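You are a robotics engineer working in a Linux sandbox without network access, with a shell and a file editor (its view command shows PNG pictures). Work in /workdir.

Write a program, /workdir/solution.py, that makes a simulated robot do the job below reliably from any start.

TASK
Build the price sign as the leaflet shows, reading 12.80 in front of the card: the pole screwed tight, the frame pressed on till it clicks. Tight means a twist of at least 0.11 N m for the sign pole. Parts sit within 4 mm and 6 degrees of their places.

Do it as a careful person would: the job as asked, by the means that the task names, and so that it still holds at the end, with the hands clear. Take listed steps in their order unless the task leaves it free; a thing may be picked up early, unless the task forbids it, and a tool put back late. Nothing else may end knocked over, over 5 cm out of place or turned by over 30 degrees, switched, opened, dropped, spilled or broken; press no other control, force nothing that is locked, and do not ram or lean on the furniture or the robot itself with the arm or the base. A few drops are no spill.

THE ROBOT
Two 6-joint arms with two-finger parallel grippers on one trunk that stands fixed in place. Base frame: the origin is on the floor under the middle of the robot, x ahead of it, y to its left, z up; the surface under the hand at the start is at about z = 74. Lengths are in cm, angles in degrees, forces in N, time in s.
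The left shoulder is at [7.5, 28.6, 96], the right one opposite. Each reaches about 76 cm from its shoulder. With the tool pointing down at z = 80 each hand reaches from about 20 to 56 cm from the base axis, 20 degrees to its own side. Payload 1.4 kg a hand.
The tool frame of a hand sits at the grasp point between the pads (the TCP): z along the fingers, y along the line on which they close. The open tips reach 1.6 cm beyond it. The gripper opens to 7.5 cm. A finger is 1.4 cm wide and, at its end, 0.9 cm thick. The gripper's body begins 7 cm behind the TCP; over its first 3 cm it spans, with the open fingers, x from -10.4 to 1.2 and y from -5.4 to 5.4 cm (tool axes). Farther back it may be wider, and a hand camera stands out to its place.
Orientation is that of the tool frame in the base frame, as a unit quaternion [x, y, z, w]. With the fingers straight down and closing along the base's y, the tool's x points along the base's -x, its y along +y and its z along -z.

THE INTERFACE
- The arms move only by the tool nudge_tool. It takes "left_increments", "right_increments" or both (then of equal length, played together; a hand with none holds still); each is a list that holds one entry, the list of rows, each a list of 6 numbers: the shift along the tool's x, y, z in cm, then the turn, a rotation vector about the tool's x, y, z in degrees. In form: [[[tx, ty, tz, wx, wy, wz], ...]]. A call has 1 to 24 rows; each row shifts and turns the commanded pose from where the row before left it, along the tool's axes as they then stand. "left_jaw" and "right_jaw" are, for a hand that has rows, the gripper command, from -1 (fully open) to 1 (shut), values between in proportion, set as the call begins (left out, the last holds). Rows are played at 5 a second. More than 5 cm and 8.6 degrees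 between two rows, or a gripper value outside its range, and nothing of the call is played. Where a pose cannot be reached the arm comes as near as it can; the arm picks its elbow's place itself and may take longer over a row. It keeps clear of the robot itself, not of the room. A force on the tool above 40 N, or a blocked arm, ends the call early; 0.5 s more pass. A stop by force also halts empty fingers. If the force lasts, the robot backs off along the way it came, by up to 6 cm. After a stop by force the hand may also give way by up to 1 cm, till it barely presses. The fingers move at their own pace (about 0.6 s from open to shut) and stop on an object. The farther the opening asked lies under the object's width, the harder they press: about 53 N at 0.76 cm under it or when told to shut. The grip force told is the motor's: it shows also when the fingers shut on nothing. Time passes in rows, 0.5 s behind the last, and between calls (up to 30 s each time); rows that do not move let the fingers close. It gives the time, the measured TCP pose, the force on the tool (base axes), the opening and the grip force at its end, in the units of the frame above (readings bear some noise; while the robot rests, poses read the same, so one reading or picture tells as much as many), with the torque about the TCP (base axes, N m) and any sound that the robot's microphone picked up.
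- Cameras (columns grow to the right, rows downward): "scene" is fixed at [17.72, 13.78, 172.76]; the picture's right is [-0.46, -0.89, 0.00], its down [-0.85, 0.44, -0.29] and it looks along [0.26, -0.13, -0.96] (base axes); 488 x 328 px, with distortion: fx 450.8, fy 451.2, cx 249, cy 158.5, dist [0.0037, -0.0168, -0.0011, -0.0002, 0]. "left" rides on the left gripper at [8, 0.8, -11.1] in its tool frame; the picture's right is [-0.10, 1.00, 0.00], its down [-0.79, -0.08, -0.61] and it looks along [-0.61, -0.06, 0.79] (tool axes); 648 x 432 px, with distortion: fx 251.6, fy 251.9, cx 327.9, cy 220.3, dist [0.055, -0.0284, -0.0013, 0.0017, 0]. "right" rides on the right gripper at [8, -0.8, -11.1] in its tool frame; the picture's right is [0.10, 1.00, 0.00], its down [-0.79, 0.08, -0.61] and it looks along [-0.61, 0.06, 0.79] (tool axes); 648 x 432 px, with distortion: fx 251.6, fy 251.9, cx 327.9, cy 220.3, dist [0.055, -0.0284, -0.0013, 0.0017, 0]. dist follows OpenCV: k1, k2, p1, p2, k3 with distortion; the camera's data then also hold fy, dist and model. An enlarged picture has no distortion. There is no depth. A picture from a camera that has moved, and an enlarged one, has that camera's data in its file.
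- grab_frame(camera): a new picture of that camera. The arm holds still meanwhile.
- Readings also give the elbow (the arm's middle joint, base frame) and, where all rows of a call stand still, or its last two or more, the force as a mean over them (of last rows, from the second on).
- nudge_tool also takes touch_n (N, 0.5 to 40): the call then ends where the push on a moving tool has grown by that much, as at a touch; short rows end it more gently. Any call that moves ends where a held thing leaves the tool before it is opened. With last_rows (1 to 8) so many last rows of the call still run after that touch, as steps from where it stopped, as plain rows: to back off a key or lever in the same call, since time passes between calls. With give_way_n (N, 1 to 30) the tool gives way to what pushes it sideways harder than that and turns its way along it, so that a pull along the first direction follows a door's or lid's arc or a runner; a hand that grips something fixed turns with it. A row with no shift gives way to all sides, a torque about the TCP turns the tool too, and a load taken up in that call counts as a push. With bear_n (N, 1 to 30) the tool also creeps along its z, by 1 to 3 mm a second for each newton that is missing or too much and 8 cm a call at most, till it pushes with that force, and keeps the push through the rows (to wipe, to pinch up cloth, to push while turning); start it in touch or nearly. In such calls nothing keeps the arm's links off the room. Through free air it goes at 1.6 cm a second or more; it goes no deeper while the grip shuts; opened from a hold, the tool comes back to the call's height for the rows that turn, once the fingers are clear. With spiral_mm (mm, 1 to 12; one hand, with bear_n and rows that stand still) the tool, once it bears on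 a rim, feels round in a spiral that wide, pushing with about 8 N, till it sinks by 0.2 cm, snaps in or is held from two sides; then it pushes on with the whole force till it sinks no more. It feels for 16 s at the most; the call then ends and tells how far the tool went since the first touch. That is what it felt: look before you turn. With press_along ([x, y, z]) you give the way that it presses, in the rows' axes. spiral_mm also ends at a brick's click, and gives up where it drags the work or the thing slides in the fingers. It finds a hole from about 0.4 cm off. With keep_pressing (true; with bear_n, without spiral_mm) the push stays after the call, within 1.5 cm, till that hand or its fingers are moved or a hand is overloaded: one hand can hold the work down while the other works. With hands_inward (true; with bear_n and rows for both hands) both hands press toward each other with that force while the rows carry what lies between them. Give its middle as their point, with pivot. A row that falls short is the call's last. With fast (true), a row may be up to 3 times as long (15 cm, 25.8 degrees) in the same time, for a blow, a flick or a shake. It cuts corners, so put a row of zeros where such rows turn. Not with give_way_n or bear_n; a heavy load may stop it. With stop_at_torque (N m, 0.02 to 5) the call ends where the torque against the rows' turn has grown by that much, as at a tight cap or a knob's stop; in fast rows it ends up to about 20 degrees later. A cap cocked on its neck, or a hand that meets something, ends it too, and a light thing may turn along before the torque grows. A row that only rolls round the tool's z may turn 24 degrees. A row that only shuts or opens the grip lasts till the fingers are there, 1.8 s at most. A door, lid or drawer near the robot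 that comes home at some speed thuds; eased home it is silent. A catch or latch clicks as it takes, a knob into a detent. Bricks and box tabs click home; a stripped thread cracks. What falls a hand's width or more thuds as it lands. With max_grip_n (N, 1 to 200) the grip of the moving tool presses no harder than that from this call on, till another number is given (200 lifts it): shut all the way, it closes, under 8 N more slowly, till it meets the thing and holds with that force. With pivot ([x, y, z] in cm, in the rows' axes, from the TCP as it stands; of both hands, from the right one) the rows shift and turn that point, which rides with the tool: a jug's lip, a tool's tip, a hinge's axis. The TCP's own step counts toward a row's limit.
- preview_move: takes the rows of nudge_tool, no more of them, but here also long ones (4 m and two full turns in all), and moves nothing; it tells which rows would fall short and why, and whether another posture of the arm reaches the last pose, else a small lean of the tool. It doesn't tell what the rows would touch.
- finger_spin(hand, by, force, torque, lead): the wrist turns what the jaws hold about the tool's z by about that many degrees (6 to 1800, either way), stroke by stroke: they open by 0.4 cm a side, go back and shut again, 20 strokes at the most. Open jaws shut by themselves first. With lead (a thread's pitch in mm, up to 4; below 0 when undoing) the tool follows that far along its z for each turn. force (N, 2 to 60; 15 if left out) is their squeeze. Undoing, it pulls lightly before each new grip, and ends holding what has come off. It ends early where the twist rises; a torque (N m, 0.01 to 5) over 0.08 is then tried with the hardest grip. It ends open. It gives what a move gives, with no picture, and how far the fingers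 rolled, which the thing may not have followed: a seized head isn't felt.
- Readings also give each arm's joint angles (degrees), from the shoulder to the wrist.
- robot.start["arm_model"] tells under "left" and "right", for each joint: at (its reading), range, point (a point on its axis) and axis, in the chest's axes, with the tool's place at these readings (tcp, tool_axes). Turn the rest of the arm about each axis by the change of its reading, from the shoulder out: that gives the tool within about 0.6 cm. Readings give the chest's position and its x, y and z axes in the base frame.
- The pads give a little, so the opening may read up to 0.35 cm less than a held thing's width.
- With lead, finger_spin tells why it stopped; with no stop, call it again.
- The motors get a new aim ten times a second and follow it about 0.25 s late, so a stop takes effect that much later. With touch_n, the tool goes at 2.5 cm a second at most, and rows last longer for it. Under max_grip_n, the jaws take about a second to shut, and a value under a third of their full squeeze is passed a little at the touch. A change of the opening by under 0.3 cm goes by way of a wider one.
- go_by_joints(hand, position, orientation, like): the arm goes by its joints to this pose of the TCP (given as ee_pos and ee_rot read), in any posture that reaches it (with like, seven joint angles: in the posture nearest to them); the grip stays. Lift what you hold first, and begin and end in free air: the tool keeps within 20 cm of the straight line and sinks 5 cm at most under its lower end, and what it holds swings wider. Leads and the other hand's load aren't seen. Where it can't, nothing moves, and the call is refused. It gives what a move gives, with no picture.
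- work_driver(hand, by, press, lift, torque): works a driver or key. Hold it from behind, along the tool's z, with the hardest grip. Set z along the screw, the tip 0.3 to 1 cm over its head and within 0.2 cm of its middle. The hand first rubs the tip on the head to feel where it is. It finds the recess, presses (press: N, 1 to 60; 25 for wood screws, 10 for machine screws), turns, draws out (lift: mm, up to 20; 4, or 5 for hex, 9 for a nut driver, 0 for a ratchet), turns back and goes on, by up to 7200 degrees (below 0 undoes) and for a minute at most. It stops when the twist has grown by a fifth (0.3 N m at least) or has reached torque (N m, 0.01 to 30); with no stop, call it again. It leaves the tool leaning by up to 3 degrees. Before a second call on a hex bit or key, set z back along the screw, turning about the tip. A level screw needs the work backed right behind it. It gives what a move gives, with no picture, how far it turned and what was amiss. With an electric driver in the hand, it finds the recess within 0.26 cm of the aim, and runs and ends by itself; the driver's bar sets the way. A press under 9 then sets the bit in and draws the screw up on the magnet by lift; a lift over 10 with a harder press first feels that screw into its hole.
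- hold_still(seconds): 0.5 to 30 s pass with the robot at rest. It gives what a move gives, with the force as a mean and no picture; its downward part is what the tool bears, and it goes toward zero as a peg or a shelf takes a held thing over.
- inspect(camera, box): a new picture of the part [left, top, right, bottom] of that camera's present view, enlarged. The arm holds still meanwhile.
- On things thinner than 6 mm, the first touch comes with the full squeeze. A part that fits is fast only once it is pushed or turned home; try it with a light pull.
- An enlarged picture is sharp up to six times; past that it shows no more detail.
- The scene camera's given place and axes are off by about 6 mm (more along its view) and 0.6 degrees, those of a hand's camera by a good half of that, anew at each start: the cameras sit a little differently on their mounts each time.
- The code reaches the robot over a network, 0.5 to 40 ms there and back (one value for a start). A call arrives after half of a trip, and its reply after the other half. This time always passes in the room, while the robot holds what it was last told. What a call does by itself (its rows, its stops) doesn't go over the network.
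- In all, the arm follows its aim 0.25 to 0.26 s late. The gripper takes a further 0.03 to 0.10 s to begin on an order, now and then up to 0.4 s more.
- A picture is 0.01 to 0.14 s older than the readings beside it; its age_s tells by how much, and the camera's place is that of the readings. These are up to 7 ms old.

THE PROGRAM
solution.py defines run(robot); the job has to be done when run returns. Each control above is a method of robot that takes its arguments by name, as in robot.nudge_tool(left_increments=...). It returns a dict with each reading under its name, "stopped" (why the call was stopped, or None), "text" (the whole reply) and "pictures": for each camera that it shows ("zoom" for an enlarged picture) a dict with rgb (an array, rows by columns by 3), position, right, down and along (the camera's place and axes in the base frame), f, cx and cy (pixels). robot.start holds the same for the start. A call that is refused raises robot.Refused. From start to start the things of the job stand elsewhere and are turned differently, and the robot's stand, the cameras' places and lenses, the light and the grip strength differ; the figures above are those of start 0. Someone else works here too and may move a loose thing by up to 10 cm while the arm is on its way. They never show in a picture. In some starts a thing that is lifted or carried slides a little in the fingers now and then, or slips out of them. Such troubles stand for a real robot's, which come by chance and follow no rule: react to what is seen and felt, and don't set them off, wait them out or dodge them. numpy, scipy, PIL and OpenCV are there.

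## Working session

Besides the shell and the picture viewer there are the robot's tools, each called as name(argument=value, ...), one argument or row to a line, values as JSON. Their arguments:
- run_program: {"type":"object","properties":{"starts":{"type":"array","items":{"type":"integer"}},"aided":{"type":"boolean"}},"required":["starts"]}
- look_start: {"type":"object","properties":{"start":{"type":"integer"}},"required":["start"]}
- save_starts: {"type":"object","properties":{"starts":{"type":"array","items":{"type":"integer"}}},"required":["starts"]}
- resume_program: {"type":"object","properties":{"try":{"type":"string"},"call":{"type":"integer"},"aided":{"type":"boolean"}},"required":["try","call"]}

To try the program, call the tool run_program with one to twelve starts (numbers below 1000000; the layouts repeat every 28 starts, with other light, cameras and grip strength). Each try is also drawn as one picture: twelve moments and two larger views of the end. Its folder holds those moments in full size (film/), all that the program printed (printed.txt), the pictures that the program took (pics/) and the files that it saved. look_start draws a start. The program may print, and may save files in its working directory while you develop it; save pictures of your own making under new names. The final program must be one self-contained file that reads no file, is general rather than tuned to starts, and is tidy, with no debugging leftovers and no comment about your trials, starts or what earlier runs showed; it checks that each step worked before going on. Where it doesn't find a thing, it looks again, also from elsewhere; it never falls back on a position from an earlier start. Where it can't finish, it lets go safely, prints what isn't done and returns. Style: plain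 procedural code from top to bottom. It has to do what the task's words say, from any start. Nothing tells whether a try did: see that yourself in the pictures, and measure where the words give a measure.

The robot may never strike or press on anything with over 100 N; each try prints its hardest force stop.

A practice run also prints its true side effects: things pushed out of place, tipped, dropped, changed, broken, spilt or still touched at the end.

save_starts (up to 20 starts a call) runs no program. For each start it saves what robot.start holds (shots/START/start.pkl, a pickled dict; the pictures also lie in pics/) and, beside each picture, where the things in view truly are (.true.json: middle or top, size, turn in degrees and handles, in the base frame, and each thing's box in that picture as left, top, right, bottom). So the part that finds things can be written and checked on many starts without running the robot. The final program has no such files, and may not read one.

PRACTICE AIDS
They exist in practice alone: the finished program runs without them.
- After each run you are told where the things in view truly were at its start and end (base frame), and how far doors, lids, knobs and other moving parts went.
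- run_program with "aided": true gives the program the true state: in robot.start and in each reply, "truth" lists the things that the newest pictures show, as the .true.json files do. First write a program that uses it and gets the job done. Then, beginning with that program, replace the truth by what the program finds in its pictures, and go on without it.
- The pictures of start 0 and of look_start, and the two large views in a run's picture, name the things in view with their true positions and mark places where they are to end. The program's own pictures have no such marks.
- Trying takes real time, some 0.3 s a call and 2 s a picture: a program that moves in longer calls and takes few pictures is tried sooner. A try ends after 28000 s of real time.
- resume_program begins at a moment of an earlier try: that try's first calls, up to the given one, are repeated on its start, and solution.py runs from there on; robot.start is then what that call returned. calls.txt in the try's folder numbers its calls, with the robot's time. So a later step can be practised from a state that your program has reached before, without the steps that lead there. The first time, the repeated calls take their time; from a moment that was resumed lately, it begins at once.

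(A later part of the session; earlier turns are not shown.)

run_program(
  starts=[133,134,135,136,137,138,139,140,141,142,143,144],
)

```text
start 133: the program ran to its end; ended at 682 s after 526 calls; force stops 0; side effects: none; picture: runs/042_start133/film.png
truly, at the start (base frame, cm): number one tile middle [29.8, -25.3, 77.6], turned -95.0 degrees; number two tile middle [22.4, -27.3, 77.6], turned -95.0 degrees; number eight tile middle [23.6, -11.8, 77.6], turned -95.0 degrees; number zero tile middle [30.6, -14.9, 77.6], turned -95.0 degrees; rice wine card middle [42.9, -20.4, 80.5], turned -102.0 degrees; sign pole middle [22.2, 17.4, 80.4], turned -90.0 degrees; number frame middle [31.7, 17.4, 78.2], turned -90.0 degrees; number nine tile middle [30.2, -20.1, 77.6], turned -95.0 degrees; sign foot middle [33.1, 0.5, 75.6], turned -90.0 degrees; card holder middle [43.0, -20.4, 75.2], turned -102.0 degrees; number five tile middle [22.8, -22.2, 77.6], turned -95.0 degrees; tile holder middle [26.6, -19.8, 75.0], turned -95.0 degrees; peg board middle [27.2, 17.4, 75.2], turned -90.0 degrees; number three tile middle [23.2, -17.0, 77.6], turned -95.0 degrees; display hook middle [24.4, -50.1, 78.7], turned -90.0 degrees; leaflet middle [61.7, -41.5, 87.3], turned -90.0 degrees
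truly, at the end (base frame, cm): number one tile middle [32.1, 7.3, 91.1], turned -89.0 degrees; number two tile middle [32.2, 3.4, 91.1], turned -90.0 degrees; number eight tile middle [32.3, -1.9, 91.1], turned -90.0 degrees; number zero tile middle [32.3, -5.8, 91.1], turned -89.0 degrees; rice wine card middle [33.8, 0.7, 94.0], turned -89.0 degrees; sign pole middle [32.9, 0.7, 81.3], turned 41.0 degrees; number frame middle [32.9, 0.7, 88.1], turned -89.0 degrees; number nine tile middle [30.2, -20.1, 77.6], turned -95.0 degrees; number five tile middle [22.8, -22.1, 77.6], turned -95.0 degrees; display hook middle [24.4, -50.1, 78.7], turned -90.0 degrees; tile holder middle [26.6, -19.8, 75.0], turned -95.0 degrees; number three tile middle [23.2, -17.0, 77.6], turned -95.0 degrees; card holder middle [43.0, -20.4, 75.2], turned -102.0 degrees; peg board middle [27.1, 17.4, 75.2], turned -90.0 degrees; display hook middle [24.4, -55.5, 78.7], turned -90.0 degrees; hook holder middle [26.4, -55.5, 76.8], turned -90.0 degrees
The sign is built.

start 134: the program ran to its end; ended at 841 s after 621 calls; force stops 0; side effects: none; picture: runs/042_start134/film.png
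truly, at the start (base frame, cm): number one tile middle [35.1, -28.7, 77.6], turned -103.0 degrees; number two tile middle [27.5, -29.6, 77.6], turned -103.0 degrees; number eight tile middle [31.0, -14.4, 77.6], turned -103.0 degrees; number zero tile middle [37.4, -18.5, 77.6], turned -103.0 degrees; rice wine card middle [46.8, -21.9, 80.5], turned -106.0 degrees; sign pole middle [33.4, 18.2, 80.4], turned -100.0 degrees; number frame middle [47.5, 14.4, 76.5], turned 115.0 degrees; number five tile middle [28.6, -24.5, 77.6], turned -103.0 degrees; number three tile middle [29.8, -19.5, 77.6], turned -103.0 degrees; number nine tile middle [36.2, -23.6, 77.6], turned -103.0 degrees; tile holder middle [32.7, -22.8, 75.0], turned -103.0 degrees; sign foot middle [38.1, 0.5, 75.6], turned -90.0 degrees; card holder middle [46.9, -21.9, 75.2], turned -106.0 degrees; peg board middle [38.4, 17.3, 75.2], turned -100.0 degrees; display hook middle [29.4, -50.1, 78.7], turned -90.0 degrees; display hook middle [29.4, -55.5, 78.7], turned -90.0 degrees
truly, at the end (base frame, cm): number one tile middle [34.0, 8.7, 91.1], turned -90.0 degrees; number two tile middle [34.1, 4.9, 91.1], turned -90.0 degrees; number eight tile middle [34.2, -0.4, 91.1], turned -89.0 degrees; number zero tile middle [34.3, -4.4, 91.1], turned -89.0 degrees; rice wine card middle [36.0, 2.2, 94.0], turned -89.0 degrees; sign pole middle [34.9, 2.2, 81.3], turned -55.0 degrees; number frame middle [34.9, 2.2, 88.1], turned -89.0 degrees; number five tile middle [28.6, -24.5, 77.6], turned -103.0 degrees; number nine tile middle [36.2, -23.6, 77.6], turned -103.0 degrees; number three tile middle [29.8, -19.5, 77.6], turned -103.0 degrees; tile holder middle [32.7, -22.8, 75.0], turned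 -103.0 degrees; display hook middle [29.4, -50.1, 78.7], turned -90.0 degrees; card holder middle [46.8, -21.9, 75.2], turned -106.0 degrees; peg board middle [38.4, 17.3, 75.2], turned -100.0 degrees; display hook middle [29.4, -55.5, 78.7], turned -90.0 degrees; hook holder middle [31.4, -55.5, 76.8], turned -90.0 degrees
The sign is built.

start 135: the program ran to its end; ended at 736 s after 542 calls; force stops 0; side effects: none; picture: runs/042_start135/film.png
truly, at the start (base frame, cm): number one tile middle [45.8, -21.8, 77.6], turned -113.0 degrees; number two tile middle [38.1, -21.4, 77.6], turned -113.0 degrees; number eight tile middle [44.2, -7.0, 77.6], turned -113.0 degrees; number zero tile middle [49.8, -12.2, 77.6], turned -113.0 degrees; rice wine card middle [57.5, -22.2, 80.5], turned -89.0 degrees; sign pole middle [44.5, 22.9, 80.4], turned -69.0 degrees; number frame middle [53.3, 26.4, 78.2], turned -69.0 degrees; display hook middle [39.4, -50.5, 78.7], turned -90.0 degrees; display hook middle [39.4, -45.1, 78.7], turned -90.0 degrees; display hook middle [39.5, -55.9, 78.7], turned -90.0 degrees; hook holder middle [41.4, -50.5, 76.8], turned -90.0 degrees; folded t-shirt middle [34.0, 67.0, 77.1], turned -89.0 degrees; chalk box middle [37.6, -68.5, 79.3], turned -95.0 degrees; folded t-shirt middle [35.0, 67.4, 75.0], turned -91.0 degrees; peg board middle [49.1, 24.7, 75.2], turned -69.0 degrees; paper clip box middle [38.6, -77.5, 78.4], turned -87.0 degrees
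truly, at the end (base frame, cm): number one tile middle [40.2, 15.7, 91.1], turned -91.0 degrees; number two tile middle [40.2, 11.8, 91.1], turned -91.0 degrees; number eight tile middle [40.2, 6.6, 91.1], turned -91.0 degrees; number zero tile middle [40.2, 2.6, 91.1], turned -91.0 degrees; rice wine card middle [41.8, 9.2, 94.0], turned -90.0 degrees; sign pole middle [40.9, 9.2, 81.3], turned 3.0 degrees; number frame middle [40.9, 9.2, 88.1], turned -90.0 degrees; number five tile middle [40.2, -16.6, 77.6], turned -113.0 degrees; number three tile middle [42.2, -11.8, 77.6], turned -113.0 degrees; number nine tile middle [47.8, -17.0, 77.6], turned -113.0 degrees; tile holder middle [44.5, -15.6, 75.0], turned -113.0 degrees; display hook middle [39.4, -45.1, 78.7], turned -90.0 degrees; folded t-shirt middle [34.0, 67.0, 77.1], turned -89.0 degrees; peg board middle [49.1, 24.7, 75.2], turned -69.0 degrees; folded t-shirt middle [35.0, 67.4, 75.0], turned -91.0 degrees; display hook middle [39.4, -50.5, 78.7], turned -90.0 degrees
The sign is built.

start 136: the program ran to its end; ended at 714 s after 557 calls; force stops 0; side effects: none; picture: runs/042_start136/film.png
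truly, at the start (base frame, cm): number one tile middle [31.5, -21.1, 77.6], turned -85.0 degrees; number two tile middle [24.5, -24.2, 77.6], turned -85.0 degrees; number eight tile middle [23.2, -8.7, 77.6], turned -85.0 degrees; number zero tile middle [30.6, -10.7, 77.6], turned -85.0 degrees; rice wine card middle [41.6, -16.5, 80.5], turned -97.0 degrees; sign pole middle [21.8, 24.0, 80.4], turned -88.0 degrees; number frame middle [33.6, 25.8, 78.2], turned -52.0 degrees; sign foot middle [33.1, 5.5, 75.6], turned -90.0 degrees; number nine tile middle [31.0, -15.9, 77.6], turned -85.0 degrees; peg board middle [26.8, 24.2, 75.2], turned -88.0 degrees; number three tile middle [23.6, -13.9, 77.6], turned -85.0 degrees; number five tile middle [24.1, -19.1, 77.6], turned -85.0 degrees; tile holder middle [27.4, -16.2, 75.0], turned -85.0 degrees; card holder middle [41.7, -16.5, 75.2], turned -97.0 degrees; leaflet middle [59.7, 12.8, 87.3], turned -96.0 degrees; display hook middle [24.4, -45.1, 78.7], turned -90.0 degrees
truly, at the end (base frame, cm): number one tile middle [32.2, 12.0, 91.1], turned -88.0 degrees; number two tile middle [32.4, 8.1, 91.1], turned -89.0 degrees; number eight tile middle [32.5, 2.9, 91.1], turned -88.0 degrees; number zero tile middle [32.6, -1.0, 91.1], turned -88.0 degrees; rice wine card middle [33.6, 5.5, 94.0], turned -88.0 degrees; sign pole middle [33.1, 5.5, 81.3], turned -104.0 degrees; number frame middle [33.1, 5.5, 88.1], turned -88.0 degrees; number five tile middle [24.0, -19.1, 77.6], turned -85.0 degrees; number nine tile middle [31.0, -15.9, 77.6], turned -85.0 degrees; number three tile middle [23.6, -13.9, 77.6], turned -85.0 degrees; tile holder middle [27.4, -16.2, 75.0], turned -85.0 degrees; display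 hook middle [24.4, -45.1, 78.7], turned -90.0 degrees; peg board middle [26.8, 24.2, 75.2], turned -88.0 degrees; card holder middle [41.6, -16.5, 75.2], turned -97.0 degrees; display hook middle [24.4, -50.5, 78.7], turned -90.0 degrees; hook holder middle [26.4, -50.5, 76.8], turned -90.0 degrees
The sign is built.

start 137: the program ran to its end; ended at 939 s after 721 calls; force stops 0; side effects: none; picture: runs/042_start137/film.png
truly, at the start (base frame, cm): number one tile middle [33.6, -25.7, 77.6], turned -86.0 degrees; number two tile middle [26.6, -28.9, 77.6], turned -86.0 degrees; number eight tile middle [25.4, -13.3, 77.6], turned -86.0 degrees; number zero tile middle [32.8, -15.4, 77.6], turned -86.0 degrees; rice wine card middle [48.3, -20.5, 80.5], turned -88.0 degrees; sign pole middle [29.8, 24.1, 80.4], turned -96.0 degrees; number frame middle [49.3, 21.7, 75.5], turned -101.0 degrees; number nine tile middle [33.2, -20.6, 77.6], turned -86.0 degrees; number five tile middle [26.2, -23.7, 77.6], turned -86.0 degrees; number three tile middle [25.8, -18.5, 77.6], turned -86.0 degrees; tile holder middle [29.6, -20.8, 75.0], turned -86.0 degrees; card holder middle [48.4, -20.5, 75.2], turned -88.0 degrees; sign foot middle [38.1, 0.5, 75.6], turned -90.0 degrees; peg board middle [34.8, 23.6, 75.2], turned -96.0 degrees; display hook middle [29.4, -50.1, 78.7], turned -90.0 degrees; display hook middle [29.4, -55.5, 78.7], turned -90.0 degrees
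truly, at the end (base frame, cm): number one tile middle [37.5, 7.0, 91.1], turned -91.0 degrees; number two tile middle [37.4, 3.1, 91.1], turned -91.0 degrees; number eight tile middle [37.4, -2.1, 91.1], turned -91.0 degrees; number zero tile middle [37.4, -6.0, 91.1], turned -91.0 degrees; rice wine card middle [38.9, 0.6, 94.0], turned -91.0 degrees; sign pole middle [38.1, 0.5, 81.3], turned -91.0 degrees; number frame middle [38.1, 0.5, 88.1], turned -90.0 degrees; number five tile middle [26.4, -23.7, 77.6], turned -85.0 degrees; number nine tile middle [33.3, -20.5, 77.6], turned -85.0 degrees; number three tile middle [25.9, -18.5, 77.6], turned -85.0 degrees; peg board middle [34.7, 23.0, 75.2], turned -98.0 degrees; tile holder middle [29.7, -20.8, 75.0], turned -85.0 degrees; display hook middle [29.4, -50.1, 78.7], turned -90.0 degrees; display hook middle [29.4, -55.5, 78.7], turned -90.0 degrees; card holder middle [48.4, -20.5, 75.2], turned -88.0 degrees; hook holder middle [31.4, -55.5, 76.8], turned -90.0 degrees
The sign is built.

start 138: the program ran to its end; ended at 779 s after 608 calls; force stops 0; side effects: none; picture: runs/042_start138/film.png
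truly, at the start (base frame, cm): number one tile middle [51.9, -35.5, 77.6], turned -88.0 degrees; number two tile middle [44.8, -38.3, 77.6], turned -88.0 degrees; number eight tile middle [44.2, -22.8, 77.6], turned -88.0 degrees; number zero tile middle [51.5, -25.1, 77.6], turned -88.0 degrees; rice wine card middle [60.5, -22.4, 80.5], turned -87.0 degrees; sign pole middle [50.4, 13.6, 80.4], turned -88.0 degrees; number frame middle [59.9, 14.0, 78.2], turned -88.0 degrees; number five tile middle [44.6, -33.1, 77.6], turned -88.0 degrees; number three tile middle [44.4, -28.0, 77.6], turned -88.0 degrees; number nine tile middle [51.7, -30.3, 77.6], turned -88.0 degrees; tile holder middle [48.1, -30.4, 75.0], turned -88.0 degrees; folded t-shirt middle [34.0, 57.0, 77.1], turned -89.0 degrees; display hook middle [39.4, -55.1, 78.7], turned -90.0 degrees; display hook middle [39.4, -60.5, 78.7], turned -90.0 degrees; card holder middle [60.6, -22.4, 75.2], turned -87.0 degrees; hook holder middle [41.4, -60.5, 76.8], turned -90.0 degrees
truly, at the end (base frame, cm): number one tile middle [35.2, 9.9, 91.1], turned -88.0 degrees; number two tile middle [35.3, 6.0, 91.1], turned -89.0 degrees; number eight tile middle [35.4, 0.7, 91.1], turned -89.0 degrees; number zero tile middle [35.5, -3.2, 91.1], turned -89.0 degrees; rice wine card middle [37.0, 3.5, 94.0], turned -89.0 degrees; sign pole middle [36.1, 3.4, 81.3], turned -103.0 degrees; number frame middle [36.1, 3.4, 88.1], turned -89.0 degrees; number three tile middle [44.4, -28.0, 77.6], turned -88.0 degrees; number five tile middle [44.6, -33.1, 77.6], turned -88.0 degrees; number nine tile middle [51.7, -30.3, 77.6], turned -88.0 degrees; tile holder middle [48.1, -30.4, 75.0], turned -88.0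 degrees; folded t-shirt middle [34.0, 57.0, 77.1], turned -89.0 degrees; folded t-shirt middle [35.0, 57.4, 75.0], turned -91.0 degrees; display hook middle [39.4, -55.1, 78.7], turned -90.0 degrees; card holder middle [61.1, -22.4, 75.2], turned -100.0 degrees; display hook middle [39.4, -60.5, 78.7], turned -90.0 degrees
The sign is built.

start 139: the program ran to its end; ended at 753 s after 571 calls; force stops 0; side effects: none; picture: runs/042_start139/film.png
truly, at the start (base frame, cm): number one tile middle [41.6, -14.8, 77.6], turned -92.0 degrees; number two tile middle [34.3, -17.2, 77.6], turned -92.0 degrees; number eight tile middle [34.8, -1.6, 77.6], turned -92.0 degrees; number zero tile middle [41.9, -4.4, 77.6], turned -92.0 degrees; rice wine card middle [55.1, -15.7, 80.5], turned -96.0 degrees; sign pole middle [46.2, 33.2, 80.4], turned -121.0 degrees; number frame middle [53.6, 26.7, 78.2], turned 29.0 degrees; number five tile middle [34.5, -12.0, 77.6], turned -92.0 degrees; number nine tile middle [41.7, -9.6, 77.6], turned -92.0 degrees; number three tile middle [34.6, -6.8, 77.6], turned -92.0 degrees; tile holder middle [38.1, -9.5, 75.0], turned -92.0 degrees; card holder middle [55.2, -15.7, 75.2], turned -96.0 degrees; display hook middle [39.4, -40.1, 78.7], turned -90.0 degrees; folded t-shirt middle [34.0, 72.0, 77.1], turned -89.0 degrees; display hook middle [39.4, -45.5, 78.7], turned -90.0 degrees; folded t-shirt middle [35.0, 72.4, 75.0], turned -91.0 degrees
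truly, at the end (base frame, cm): number one tile middle [44.2, 17.0, 91.1], turned -88.0 degrees; number two tile middle [44.4, 13.1, 91.1], turned -89.0 degrees; number eight tile middle [44.6, 7.9, 91.1], turned -89.0 degrees; number zero tile middle [44.7, 4.0, 91.1], turned -89.0 degrees; rice wine card middle [46.2, 10.5, 94.0], turned -89.0 degrees; sign pole middle [45.2, 10.5, 81.3], turned -57.0 degrees; number frame middle [45.2, 10.5, 88.1], turned -88.0 degrees; number five tile middle [34.5, -11.9, 77.6], turned -93.0 degrees; number nine tile middle [41.8, -9.6, 77.6], turned -92.0 degrees; number three tile middle [34.7, -6.7, 77.6], turned -92.0 degrees; tile holder middle [38.2, -9.4, 75.0], turned -92.0 degrees; display hook middle [39.4, -40.1, 78.7], turned -90.0 degrees; display hook middle [39.4, -45.5, 78.7], turned -90.0 degrees; card holder middle [55.2, -15.7, 75.2], turned -96.0 degrees; peg board middle [50.5, 30.7, 75.2], turned -121.0 degrees; hook holder middle [41.4, -45.5, 76.8], turned -90.0 degrees
The sign is built.

start 140: the program ran to its end; ended at 686 s after 531 calls; force stops 0; side effects: none; picture: runs/042_start140/film.png
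truly, at the start (base frame, cm): number one tile middle [40.9, -19.6, 77.6], turned -94.0 degrees; number two tile middle [33.6, -21.7, 77.6], turned -94.0 degrees; number eight tile middle [34.7, -6.1, 77.6], turned -94.0 degrees; number zero tile middle [41.7, -9.3, 77.6], turned -94.0 degrees; rice wine card middle [48.8, -16.7, 80.5], turned -94.0 degrees; sign pole middle [35.7, 26.3, 80.4], turned -87.0 degrees; number frame middle [50.5, 27.6, 77.0], turned 111.0 degrees; display hook middle [34.4, -55.9, 78.7], turned -90.0 degrees; display hook middle [34.4, -50.5, 78.7], turned -90.0 degrees; display hook middle [34.4, -45.1, 78.7], turned -90.0 degrees; hook holder middle [36.4, -50.5, 76.8], turned -90.0 degrees; chalk box middle [32.6, -68.5, 79.3], turned -95.0 degrees; paper clip box middle [33.6, -77.5, 78.4], turned -87.0 degrees; folded t-shirt middle [29.0, 67.0, 77.1], turned -89.0 degrees; counter rack middle [51.9, -70.5, 83.5], turned -90.0 degrees; folded t-shirt middle [30.0, 67.4, 75.0], turned -91.0 degrees
truly, at the end (base frame, cm): number one tile middle [42.2, 12.1, 91.1], turned -90.0 degrees; number two tile middle [42.2, 8.2, 91.1], turned -91.0 degrees; number eight tile middle [42.2, 3.0, 91.1], turned -90.0 degrees; number zero tile middle [42.3, -1.0, 91.1], turned -91.0 degrees; rice wine card middle [43.8, 5.5, 94.0], turned -90.0 degrees; sign pole middle [43.0, 5.6, 81.3], turned -46.0 degrees; number frame middle [43.0, 5.6, 88.1], turned -90.0 degrees; number five tile middle [33.9, -16.5, 77.6], turned -94.0 degrees; number three tile middle [34.3, -11.3, 77.6], turned -94.0 degrees; number nine tile middle [41.3, -14.4, 77.6], turned -94.0 degrees; display hook middle [34.4, -45.1, 78.7], turned -90.0 degrees; tile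 holder middle [37.7, -14.2, 75.0], turned -94.0 degrees; peg board middle [40.7, 26.6, 75.2], turned -87.0 degrees; display hook middle [34.4, -50.5, 78.7], turned -90.0 degrees; card holder middle [48.9, -16.7, 75.2], turned -94.0 degrees; hook holder middle [36.4, -50.5, 76.8], turned -90.0 degrees
The sign is built.

start 141: the program ran to its end; ended at 727 s after 565 calls; force stops 0; side effects: none; picture: runs/042_start141/film.png
truly, at the start (base frame, cm): number one tile middle [29.7, -20.8, 77.6], turned -106.0 degrees; number two tile middle [22.1, -21.3, 77.6], turned -106.0 degrees; number eight tile middle [26.4, -6.3, 77.6], turned -106.0 degrees; number zero tile middle [32.6, -10.8, 77.6], turned -106.0 degrees; rice wine card middle [43.0, -22.3, 80.5], turned -86.0 degrees; sign pole middle [22.3, 21.7, 80.4], turned -75.0 degrees; number frame middle [36.2, 27.2, 77.0], turned 140.0 degrees; number nine tile middle [31.2, -15.8, 77.6], turned -106.0 degrees; number five tile middle [23.5, -16.3, 77.6], turned -106.0 degrees; sign foot middle [33.1, 5.5, 75.6], turned -90.0 degrees; number three tile middle [25.0, -11.3, 77.6], turned -106.0 degrees; tile holder middle [27.7, -14.8, 75.0], turned -106.0 degrees; card holder middle [43.1, -22.3, 75.2], turned -86.0 degrees; peg board middle [27.1, 23.0, 75.2], turned -75.0 degrees; leaflet middle [59.4, 11.9, 87.3], turned -94.0 degrees; display hook middle [24.4, -45.1, 78.7], turned -90.0 degrees
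truly, at the end (base frame, cm): number one tile middle [32.1, 12.0, 91.1], turned -88.0 degrees; number two tile middle [32.3, 8.2, 91.1], turned -88.0 degrees; number eight tile middle [32.4, 2.9, 91.1], turned -88.0 degrees; number zero tile middle [32.6, -1.0, 91.1], turned -89.0 degrees; rice wine card middle [34.4, 5.6, 94.0], turned -88.0 degrees; sign pole middle [33.1, 5.6, 81.3], turned -84.0 degrees; number frame middle [33.1, 5.6, 88.1], turned -88.0 degrees; number nine tile middle [31.2, -15.8, 77.6], turned -106.0 degrees; number five tile middle [23.5, -16.3, 77.6], turned -106.0 degrees; display hook middle [24.4, -45.1, 78.7], turned -90.0 degrees; card holder middle [43.1, -22.3, 75.2], turned -87.0 degrees; tile holder middle [27.7, -14.8, 75.0], turned -106.0 degrees; number three tile middle [24.9, -11.3, 77.6], turned -106.0 degrees; peg board middle [27.1, 23.0, 75.2], turned -75.0 degrees; display hook middle [24.4, -50.5, 78.7], turned -90.0 degrees; hook holder middle [26.4, -50.5, 76.8], turned -90.0 degrees
The sign is built.

start 142: the program ran to its end; ended at 747 s after 558 calls; force stops 0; side effects: none; picture: runs/042_start142/film.png
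truly, at the start (base frame, cm): number one tile middle [38.9, -19.2, 77.6], turned -75.0 degrees; number two tile middle [32.6, -23.5, 77.6], turned -75.0 degrees; number eight tile middle [28.6, -8.5, 77.6], turned -75.0 degrees; number zero tile middle [36.2, -9.1, 77.6], turned -75.0 degrees; rice wine card middle [50.9, -8.3, 80.5], turned -87.0 degrees; sign pole middle [29.3, 27.3, 80.4], turned -78.0 degrees; number frame middle [43.3, 29.9, 76.6], turned 135.0 degrees; number three tile middle [29.9, -13.5, 77.6], turned -75.0 degrees; number five tile middle [31.3, -18.5, 77.6], turned -75.0 degrees; number nine tile middle [37.6, -14.2, 77.6], turned -75.0 degrees; tile holder middle [34.1, -15.1, 75.0], turned -75.0 degrees; sign foot middle [38.1, 10.5, 75.6], turned -90.0 degrees; peg board middle [34.2, 28.4, 75.2], turned -78.0 degrees; card holder middle [51.0, -8.3, 75.2], turned -87.0 degrees; display hook middle [29.4, -40.1, 78.7], turned -90.0 degrees; leaflet middle [66.0, 17.6, 87.3], turned -88.0 degrees
truly, at the end (base frame, cm): number one tile middle [37.4, 17.1, 91.1], turned -90.0 degrees; number two tile middle [37.4, 13.1, 91.1], turned -89.0 degrees; number eight tile middle [37.4, 7.9, 91.1], turned -90.0 degrees; number zero tile middle [37.5, 4.0, 91.1], turned -90.0 degrees; rice wine card middle [38.9, 10.5, 94.0], turned -90.0 degrees; sign pole middle [38.1, 10.5, 81.3], turned -69.0 degrees; number frame middle [38.1, 10.5, 88.1], turned -90.0 degrees; number five tile middle [31.3, -18.5, 77.6], turned -75.0 degrees; number three tile middle [29.9, -13.5, 77.6], turned -75.0 degrees; number nine tile middle [37.5, -14.1, 77.6], turned -75.0 degrees; tile holder middle [34.1, -15.1, 75.0], turned -75.0 degrees; display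 hook middle [29.4, -40.1, 78.7], turned -90.0 degrees; peg board middle [34.2, 28.4, 75.2], turned -78.0 degrees; display hook middle [29.4, -45.5, 78.7], turned -90.0 degrees; hook holder middle [31.4, -45.5, 76.8], turned -90.0 degrees; card holder middle [50.9, -8.3, 75.2], turned -87.0 degrees
The sign is built.

start 143: the program ran to its end; ended at 805 s after 631 calls; force stops 0; side effects: none; picture: runs/042_start143/film.png
truly, at the start (base frame, cm): number one tile middle [42.5, -18.4, 77.6], turned -120.0 degrees; number two tile middle [34.9, -17.0, 77.6], turned -120.0 degrees; number eight tile middle [42.8, -3.5, 77.6], turned -120.0 degrees; number zero tile middle [47.7, -9.4, 77.6], turned -120.0 degrees; rice wine card middle [57.7, -16.8, 80.5], turned -100.0 degrees; sign pole middle [44.4, 27.7, 80.4], turned -91.0 degrees; number frame middle [57.0, 27.4, 78.2], turned -127.0 degrees; number five tile middle [37.6, -12.5, 77.6], turned -120.0 degrees; number three tile middle [40.2, -8.0, 77.6], turned -120.0 degrees; sign foot middle [48.1, 10.5, 75.6], turned -90.0 degrees; number nine tile middle [45.1, -13.9, 77.6], turned -120.0 degrees; tile holder middle [42.0, -12.1, 75.0], turned -120.0 degrees; peg board middle [49.4, 27.6, 75.2], turned -91.0 degrees; display hook middle [39.4, -40.1, 78.7], turned -90.0 degrees; card holder middle [57.8, -16.8, 75.2], turned -100.0 degrees; display hook middle [39.4, -45.5, 78.7], turned -90.0 degrees
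truly, at the end (base frame, cm): number one tile middle [39.0, 20.8, 91.1], turned -89.0 degrees; number two tile middle [39.1, 17.0, 91.1], turned -90.0 degrees; number eight tile middle [39.2, 11.7, 91.1], turned -89.0 degrees; number zero tile middle [39.3, 7.8, 91.1], turned -90.0 degrees; rice wine card middle [40.6, 14.3, 94.0], turned -89.0 degrees; sign pole middle [39.8, 14.4, 81.3], turned -17.0 degrees; number frame middle [39.8, 14.4, 88.1], turned -89.0 degrees; number five tile middle [37.5, -12.5, 77.6], turned -120.0 degrees; number three tile middle [40.2, -8.0, 77.6], turned -120.0 degrees; number nine tile middle [45.1, -13.9, 77.6], turned -120.0 degrees; tile holder middle [42.0, -12.1, 75.0], turned -120.0 degrees; display hook middle [39.4, -40.1, 78.7], turned -90.0 degrees; folded t-shirt middle [34.0, 72.0, 77.1], turned -89.0 degrees; folded t-shirt middle [35.0, 72.4, 75.0], turned -91.0 degrees; display hook middle [39.4, -45.5, 78.7], turned -90.0 degrees; card holder middle [57.7, -16.8, 75.2], turned -100.0 degrees
The sign is built.

start 144: the program ran to its end; ended at 718 s after 553 calls; force stops 0; side effects: none; picture: runs/042_start144/film.png
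truly, at the start (base frame, cm): number one tile middle [42.3, -19.8, 77.6], turned -84.0 degrees; number two tile middle [35.4, -23.2, 77.6], turned -84.0 degrees; number eight tile middle [33.8, -7.7, 77.6], turned -84.0 degrees; number zero tile middle [41.2, -9.5, 77.6], turned -84.0 degrees; rice wine card middle [48.9, -14.2, 80.5], turned -89.0 degrees; sign pole middle [30.4, 31.8, 80.4], turned -96.0 degrees; number frame middle [39.8, 30.8, 78.2], turned -96.0 degrees; display hook middle [29.4, -50.9, 78.7], turned -90.0 degrees; display hook middle [29.4, -45.5, 78.7], turned -90.0 degrees; display hook middle [29.4, -40.1, 78.7], turned -90.0 degrees; chalk box middle [27.6, -63.5, 79.3], turned -95.0 degrees; hook holder middle [31.4, -45.5, 76.8], turned -90.0 degrees; sign foot middle [38.1, 10.5, 75.6], turned -90.0 degrees; peg board middle [35.3, 31.3, 75.2], turned -96.0 degrees; counter rack middle [46.9, -65.5, 83.5], turned -90.0 degrees; paper clip box middle [28.6, -72.5, 78.4], turned -87.0 degrees
truly, at the end (base frame, cm): number one tile middle [37.3, 17.0, 91.1], turned -90.0 degrees; number two tile middle [37.3, 13.1, 91.1], turned -90.0 degrees; number eight tile middle [37.4, 7.9, 91.1], turned -90.0 degrees; number zero tile middle [37.4, 3.9, 91.1], turned -90.0 degrees; rice wine card middle [38.8, 10.5, 94.0], turned -90.0 degrees; sign pole middle [38.1, 10.6, 81.3], turned -36.0 degrees; number frame middle [38.1, 10.6, 88.1], turned -90.0 degrees; number five tile middle [34.8, -18.0, 77.6], turned -84.0 degrees; number three tile middle [34.3, -12.8, 77.6], turned -84.0 degrees; number nine tile middle [41.7, -14.7, 77.6], turned -84.0 degrees; tile holder middle [38.2, -15.0, 75.0], turned -84.0 degrees; display hook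 middle [29.4, -40.1, 78.7], turned -90.0 degrees; peg board middle [35.3, 31.3, 75.2], turned -96.0 degrees; display hook middle [29.4, -45.5, 78.7], turned -90.0 degrees; card holder middle [49.0, -14.2, 75.2], turned -89.0 degrees; hook holder middle [31.4, -45.5, 76.8], turned -90.0 degrees
The sign is built.
```

```bash
cd /workdir && md5sum solution.py final_a.py runs/042_start144/solution.py && ls runs | tail -3 && cat runs/04[12]_*/printed.txt | sort | uniq -c; grep -n -E "say\(|_observe|open\(|truth|pickle" solution.py; ls runs/042_start137/pics | head -5; ls runs/042_start137/pics | wc -l
```

```text
a58fbc8ccc3459451abb0bd1ca1e94f0  solution.py
a58fbc8ccc3459451abb0bd1ca1e94f0  final_a.py
a58fbc8ccc3459451abb0bd1ca1e94f0  runs/042_start144/solution.py
042_start142
042_start143
042_start144
     24 The sign is built.
000_left.json
000_left.png
000_right.json
000_right.png
000_scene.json
356
```

run_program(
  starts=[145,146,147,148],
)

```text
start 145: the program ran to its end; ended at 650 s after 494 calls; force stops 0; side effects: none; picture: runs/043_start145/film.png
truly, at the start (base frame, cm): number one tile middle [32.6, -18.6, 77.6], turned -94.0 degrees; number two tile middle [25.3, -20.7, 77.6], turned -94.0 degrees; number eight tile middle [26.4, -5.2, 77.6], turned -94.0 degrees; number zero tile middle [33.4, -8.2, 77.6], turned -94.0 degrees; rice wine card middle [42.5, -12.9, 80.5], turned -103.0 degrees; sign pole middle [23.8, 27.5, 80.4], turned -121.0 degrees; number frame middle [31.9, 22.4, 78.2], turned -122.0 degrees; sign foot middle [33.1, 5.5, 75.6], turned -90.0 degrees; number nine tile middle [33.0, -13.4, 77.6], turned -94.0 degrees; display hook middle [24.4, -45.1, 78.7], turned -90.0 degrees; leaflet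 middle [61.7, -36.5, 87.3], turned -90.0 degrees; peg board middle [28.1, 24.8, 75.2], turned -122.0 degrees; card holder middle [42.6, -12.9, 75.2], turned -103.0 degrees; number five tile middle [25.6, -15.5, 77.6], turned -94.0 degrees; number three tile middle [26.0, -10.3, 77.6], turned -94.0 degrees; tile holder middle [29.4, -13.2, 75.0], turned -94.0 degrees
truly, at the end (base frame, cm): number one tile middle [32.3, 12.0, 91.1], turned -90.0 degrees; number two tile middle [32.3, 8.1, 91.1], turned -90.0 degrees; number eight tile middle [32.3, 2.9, 91.1], turned -90.0 degrees; number zero tile middle [32.3, -0.9, 91.1], turned -90.0 degrees; rice wine card middle [34.3, 5.5, 94.0], turned -90.0 degrees; sign pole middle [33.0, 5.6, 81.3], turned -118.0 degrees; number frame middle [33.0, 5.6, 88.1], turned -90.0 degrees; number five tile middle [25.6, -15.6, 77.6], turned -94.0 degrees; number nine tile middle [33.0, -13.5, 77.6], turned -94.0 degrees; display hook middle [24.4, -45.1, 78.7], turned -90.0 degrees; number three tile middle [26.0, -10.4, 77.6], turned -94.0 degrees; peg board middle [28.1, 24.8, 75.2], turned -122.0 degrees; tile holder middle [29.4, -13.2, 75.0], turned -94.0 degrees; card holder middle [42.5, -12.9, 75.2], turned -103.0 degrees; display hook middle [24.4, -50.5, 78.7], turned -90.0 degrees; hook holder middle [26.4, -50.5, 76.8], turned -90.0 degrees
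The sign is built.

start 146: the program ran to its end; ended at 774 s after 562 calls; force stops 0; side effects: none; picture: runs/043_start146/film.png
truly, at the start (base frame, cm): number one tile middle [53.3, -18.7, 77.6], turned -94.0 degrees; number two tile middle [45.9, -20.8, 77.6], turned -94.0 degrees; number eight tile middle [47.1, -5.2, 77.6], turned -94.0 degrees; number zero tile middle [54.1, -8.4, 77.6], turned -94.0 degrees; rice wine card middle [62.7, -12.7, 80.5], turned -84.0 degrees; sign pole middle [41.8, 24.7, 80.4], turned -103.0 degrees; number frame middle [57.4, 20.5, 76.4], turned -170.0 degrees; display hook middle [44.5, -55.9, 78.7], turned -90.0 degrees; display hook middle [44.4, -50.5, 78.7], turned -90.0 degrees; display hook middle [44.4, -45.1, 78.7], turned -90.0 degrees; hook holder middle [46.4, -50.5, 76.8], turned -90.0 degrees; chalk box middle [42.6, -68.5, 79.3], turned -95.0 degrees; folded t-shirt middle [39.0, 67.0, 77.1], turned -89.0 degrees; paper clip box middle [43.6, -77.5, 78.4], turned -87.0 degrees; folded t-shirt middle [40.0, 67.5, 75.0], turned -91.0 degrees; peg board middle [46.7, 23.6, 75.2], turned -103.0 degrees
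truly, at the end (base frame, cm): number one tile middle [38.3, 16.3, 91.1], turned -88.0 degrees; number two tile middle [38.5, 12.4, 91.1], turned -88.0 degrees; number eight tile middle [38.7, 7.2, 91.1], turned -89.0 degrees; number zero tile middle [38.9, 3.3, 91.1], turned -88.0 degrees; rice wine card middle [39.9, 9.8, 94.0], turned -88.0 degrees; sign pole middle [39.3, 9.9, 81.3], turned 10.0 degrees; number frame middle [39.3, 9.9, 88.1], turned -88.0 degrees; number five tile middle [46.2, -15.6, 77.6], turned -94.0 degrees; number three tile middle [46.6, -10.4, 77.6], turned -94.0 degrees; tile holder middle [50.0, -13.3, 75.0], turned -94.0 degrees; number nine tile middle [53.6, -13.5, 77.6], turned -94.0 degrees; display hook middle [44.4, -45.1, 78.7], turned -90.0 degrees; folded t-shirt middle [39.0, 67.0, 77.1], turned -89.0 degrees; peg board middle [46.7, 23.6, 75.2], turned -103.0 degrees; folded t-shirt middle [40.0, 67.5, 75.0], turned -91.0 degrees; display hook middle [44.4, -50.5, 78.7], turned -90.0 degrees
The sign is built.

start 147: the program ran to its end; ended at 704 s after 537 calls; force stops 0; side effects: none; picture: runs/043_start147/film.png
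truly, at the start (base frame, cm): number one tile middle [47.3, -31.1, 77.6], turned -109.0 degrees; number two tile middle [39.6, -31.2, 77.6], turned -109.0 degrees; number eight tile middle [44.6, -16.5, 77.6], turned -109.0 degrees; number zero tile middle [50.6, -21.2, 77.6], turned -109.0 degrees; rice wine card middle [60.4, -15.7, 80.5], turned -85.0 degrees; sign pole middle [38.7, 18.4, 80.4], turned -92.0 degrees; number frame middle [51.2, 17.9, 78.2], turned -10.0 degrees; number five tile middle [41.3, -26.3, 77.6], turned -109.0 degrees; number three tile middle [43.0, -21.4, 77.6], turned -109.0 degrees; number nine tile middle [48.9, -26.2, 77.6], turned -109.0 degrees; tile holder middle [45.5, -25.0, 75.0], turned -109.0 degrees; folded t-shirt middle [34.0, 62.0, 77.1], turned -89.0 degrees; folded t-shirt middle [35.0, 62.4, 75.0], turned -91.0 degrees; display hook middle [39.4, -50.1, 78.7], turned -90.0 degrees; sign foot middle [48.1, 0.5, 75.6], turned -90.0 degrees; card holder middle [60.5, -15.7, 75.2], turned -85.0 degrees
truly, at the end (base frame, cm): number one tile middle [37.8, 10.8, 91.1], turned -89.0 degrees; number two tile middle [37.8, 7.0, 91.1], turned -91.0 degrees; number eight tile middle [37.9, 1.7, 91.1], turned -90.0 degrees; number zero tile middle [37.9, -2.3, 91.1], turned -90.0 degrees; rice wine card middle [39.3, 4.3, 94.0], turned -89.0 degrees; sign pole middle [38.6, 4.3, 81.3], turned -13.0 degrees; number frame middle [38.6, 4.3, 88.1], turned -89.0 degrees; number five tile middle [41.2, -26.3, 77.6], turned -109.0 degrees; number three tile middle [42.9, -21.4, 77.6], turned -109.0 degrees; number nine tile middle [48.9, -26.2, 77.6], turned -109.0 degrees; tile holder middle [45.4, -25.0, 75.0], turned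 -109.0 degrees; display hook middle [39.4, -50.1, 78.7], turned -90.0 degrees; folded t-shirt middle [34.0, 62.0, 77.1], turned -89.0 degrees; peg board middle [43.6, 18.2, 75.2], turned -92.0 degrees; folded t-shirt middle [35.0, 62.4, 75.0], turned -91.0 degrees; display hook middle [39.4, -55.5, 78.7], turned -90.0 degrees
The sign is built.

start 148: the program ran to its end; ended at 732 s after 580 calls; force stops 0; side effects: none; picture: runs/043_start148/film.png
truly, at the start (base frame, cm): number one tile middle [38.8, -30.8, 77.6], turned -98.0 degrees; number two tile middle [31.3, -32.4, 77.6], turned -98.0 degrees; number eight tile middle [33.5, -16.9, 77.6], turned -98.0 degrees; number zero tile middle [40.2, -20.5, 77.6], turned -98.0 degrees; rice wine card middle [49.0, -26.6, 80.5], turned -94.0 degrees; sign pole middle [33.8, 16.9, 80.4], turned -112.0 degrees; number frame middle [45.3, 10.6, 78.2], turned -43.0 degrees; sign foot middle [38.1, -4.5, 75.6], turned -90.0 degrees; number five tile middle [32.0, -27.2, 77.6], turned -98.0 degrees; number three tile middle [32.7, -22.1, 77.6], turned -98.0 degrees; peg board middle [38.5, 15.0, 75.2], turned -112.0 degrees; number nine tile middle [39.5, -25.6, 77.6], turned -98.0 degrees; tile holder middle [36.0, -25.2, 75.0], turned -98.0 degrees; card holder middle [49.0, -26.6, 75.2], turned -94.0 degrees; display hook middle [29.4, -55.1, 78.7], turned -90.0 degrees; leaflet middle [66.1, 3.3, 87.3], turned -87.0 degrees
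truly, at the end (base frame, cm): number one tile middle [33.7, 5.4, 91.1], turned -90.0 degrees; number two tile middle [33.8, 1.6, 91.1], turned -89.0 degrees; number eight tile middle [33.9, -3.7, 91.1], turned -89.0 degrees; number zero tile middle [33.9, -7.7, 91.1], turned -89.0 degrees; rice wine card middle [35.4, -1.1, 94.0], turned -89.0 degrees; sign pole middle [34.5, -1.1, 81.3], turned -39.0 degrees; number frame middle [34.5, -1.1, 88.1], turned -89.0 degrees; number five tile middle [32.0, -27.2, 77.6], turned -98.0 degrees; number nine tile middle [39.5, -25.6, 77.6], turned -98.0 degrees; number three tile middle [32.7, -22.1, 77.6], turned -98.0 degrees; tile holder middle [36.0, -25.1, 75.0], turned -98.0 degrees; display hook middle [29.4, -55.1, 78.7], turned -90.0 degrees; card holder middle [49.0, -26.6, 75.2], turned -94.0 degrees; peg board middle [38.4, 15.0, 75.2], turned -112.0 degrees; display hook middle [29.4, -60.5, 78.7], turned -90.0 degrees; folded t-shirt middle [24.0, 57.0, 77.1], turned -89.0 degrees
The sign is built.
```

```bash
cd /workdir; echo; grep -h "twist" runs/03[678]_*/log.txt | awk '{print $NF}' | sort -n | awk '{a[NR]=$1} END{print NR, a[1], a[int(NR/2)], a[NR]}'; cat dev/mo.py
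```

```text
38 0.24 0.42 0.57
import sys,cv2,numpy as np
out=sys.argv[1]; cols=int(sys.argv[2]); W=int(sys.argv[3]); fs=sys.argv[4:]
ims=[]
for f in fs:
    im=cv2.imread(f); H=int(W*2/3)
    im=cv2.resize(im,(W,H),interpolation=cv2.INTER_AREA if im.shape[1]>W else cv2.INTER_CUBIC)
    cv2.putText(im,'/'.join([f.split('/')[1] if f.startswith('runs') else '',f.split('/')[-1]]),(3,14),0,0.45,(0,0,255),1); ims.append(im)
while len(ims)%cols: ims.append(np.zeros_like(ims[0]))
cv2.imwrite(out,np.vstack([np.hstack(ims[i:i+cols]) for i in range(0,len(ims),cols)]))
```

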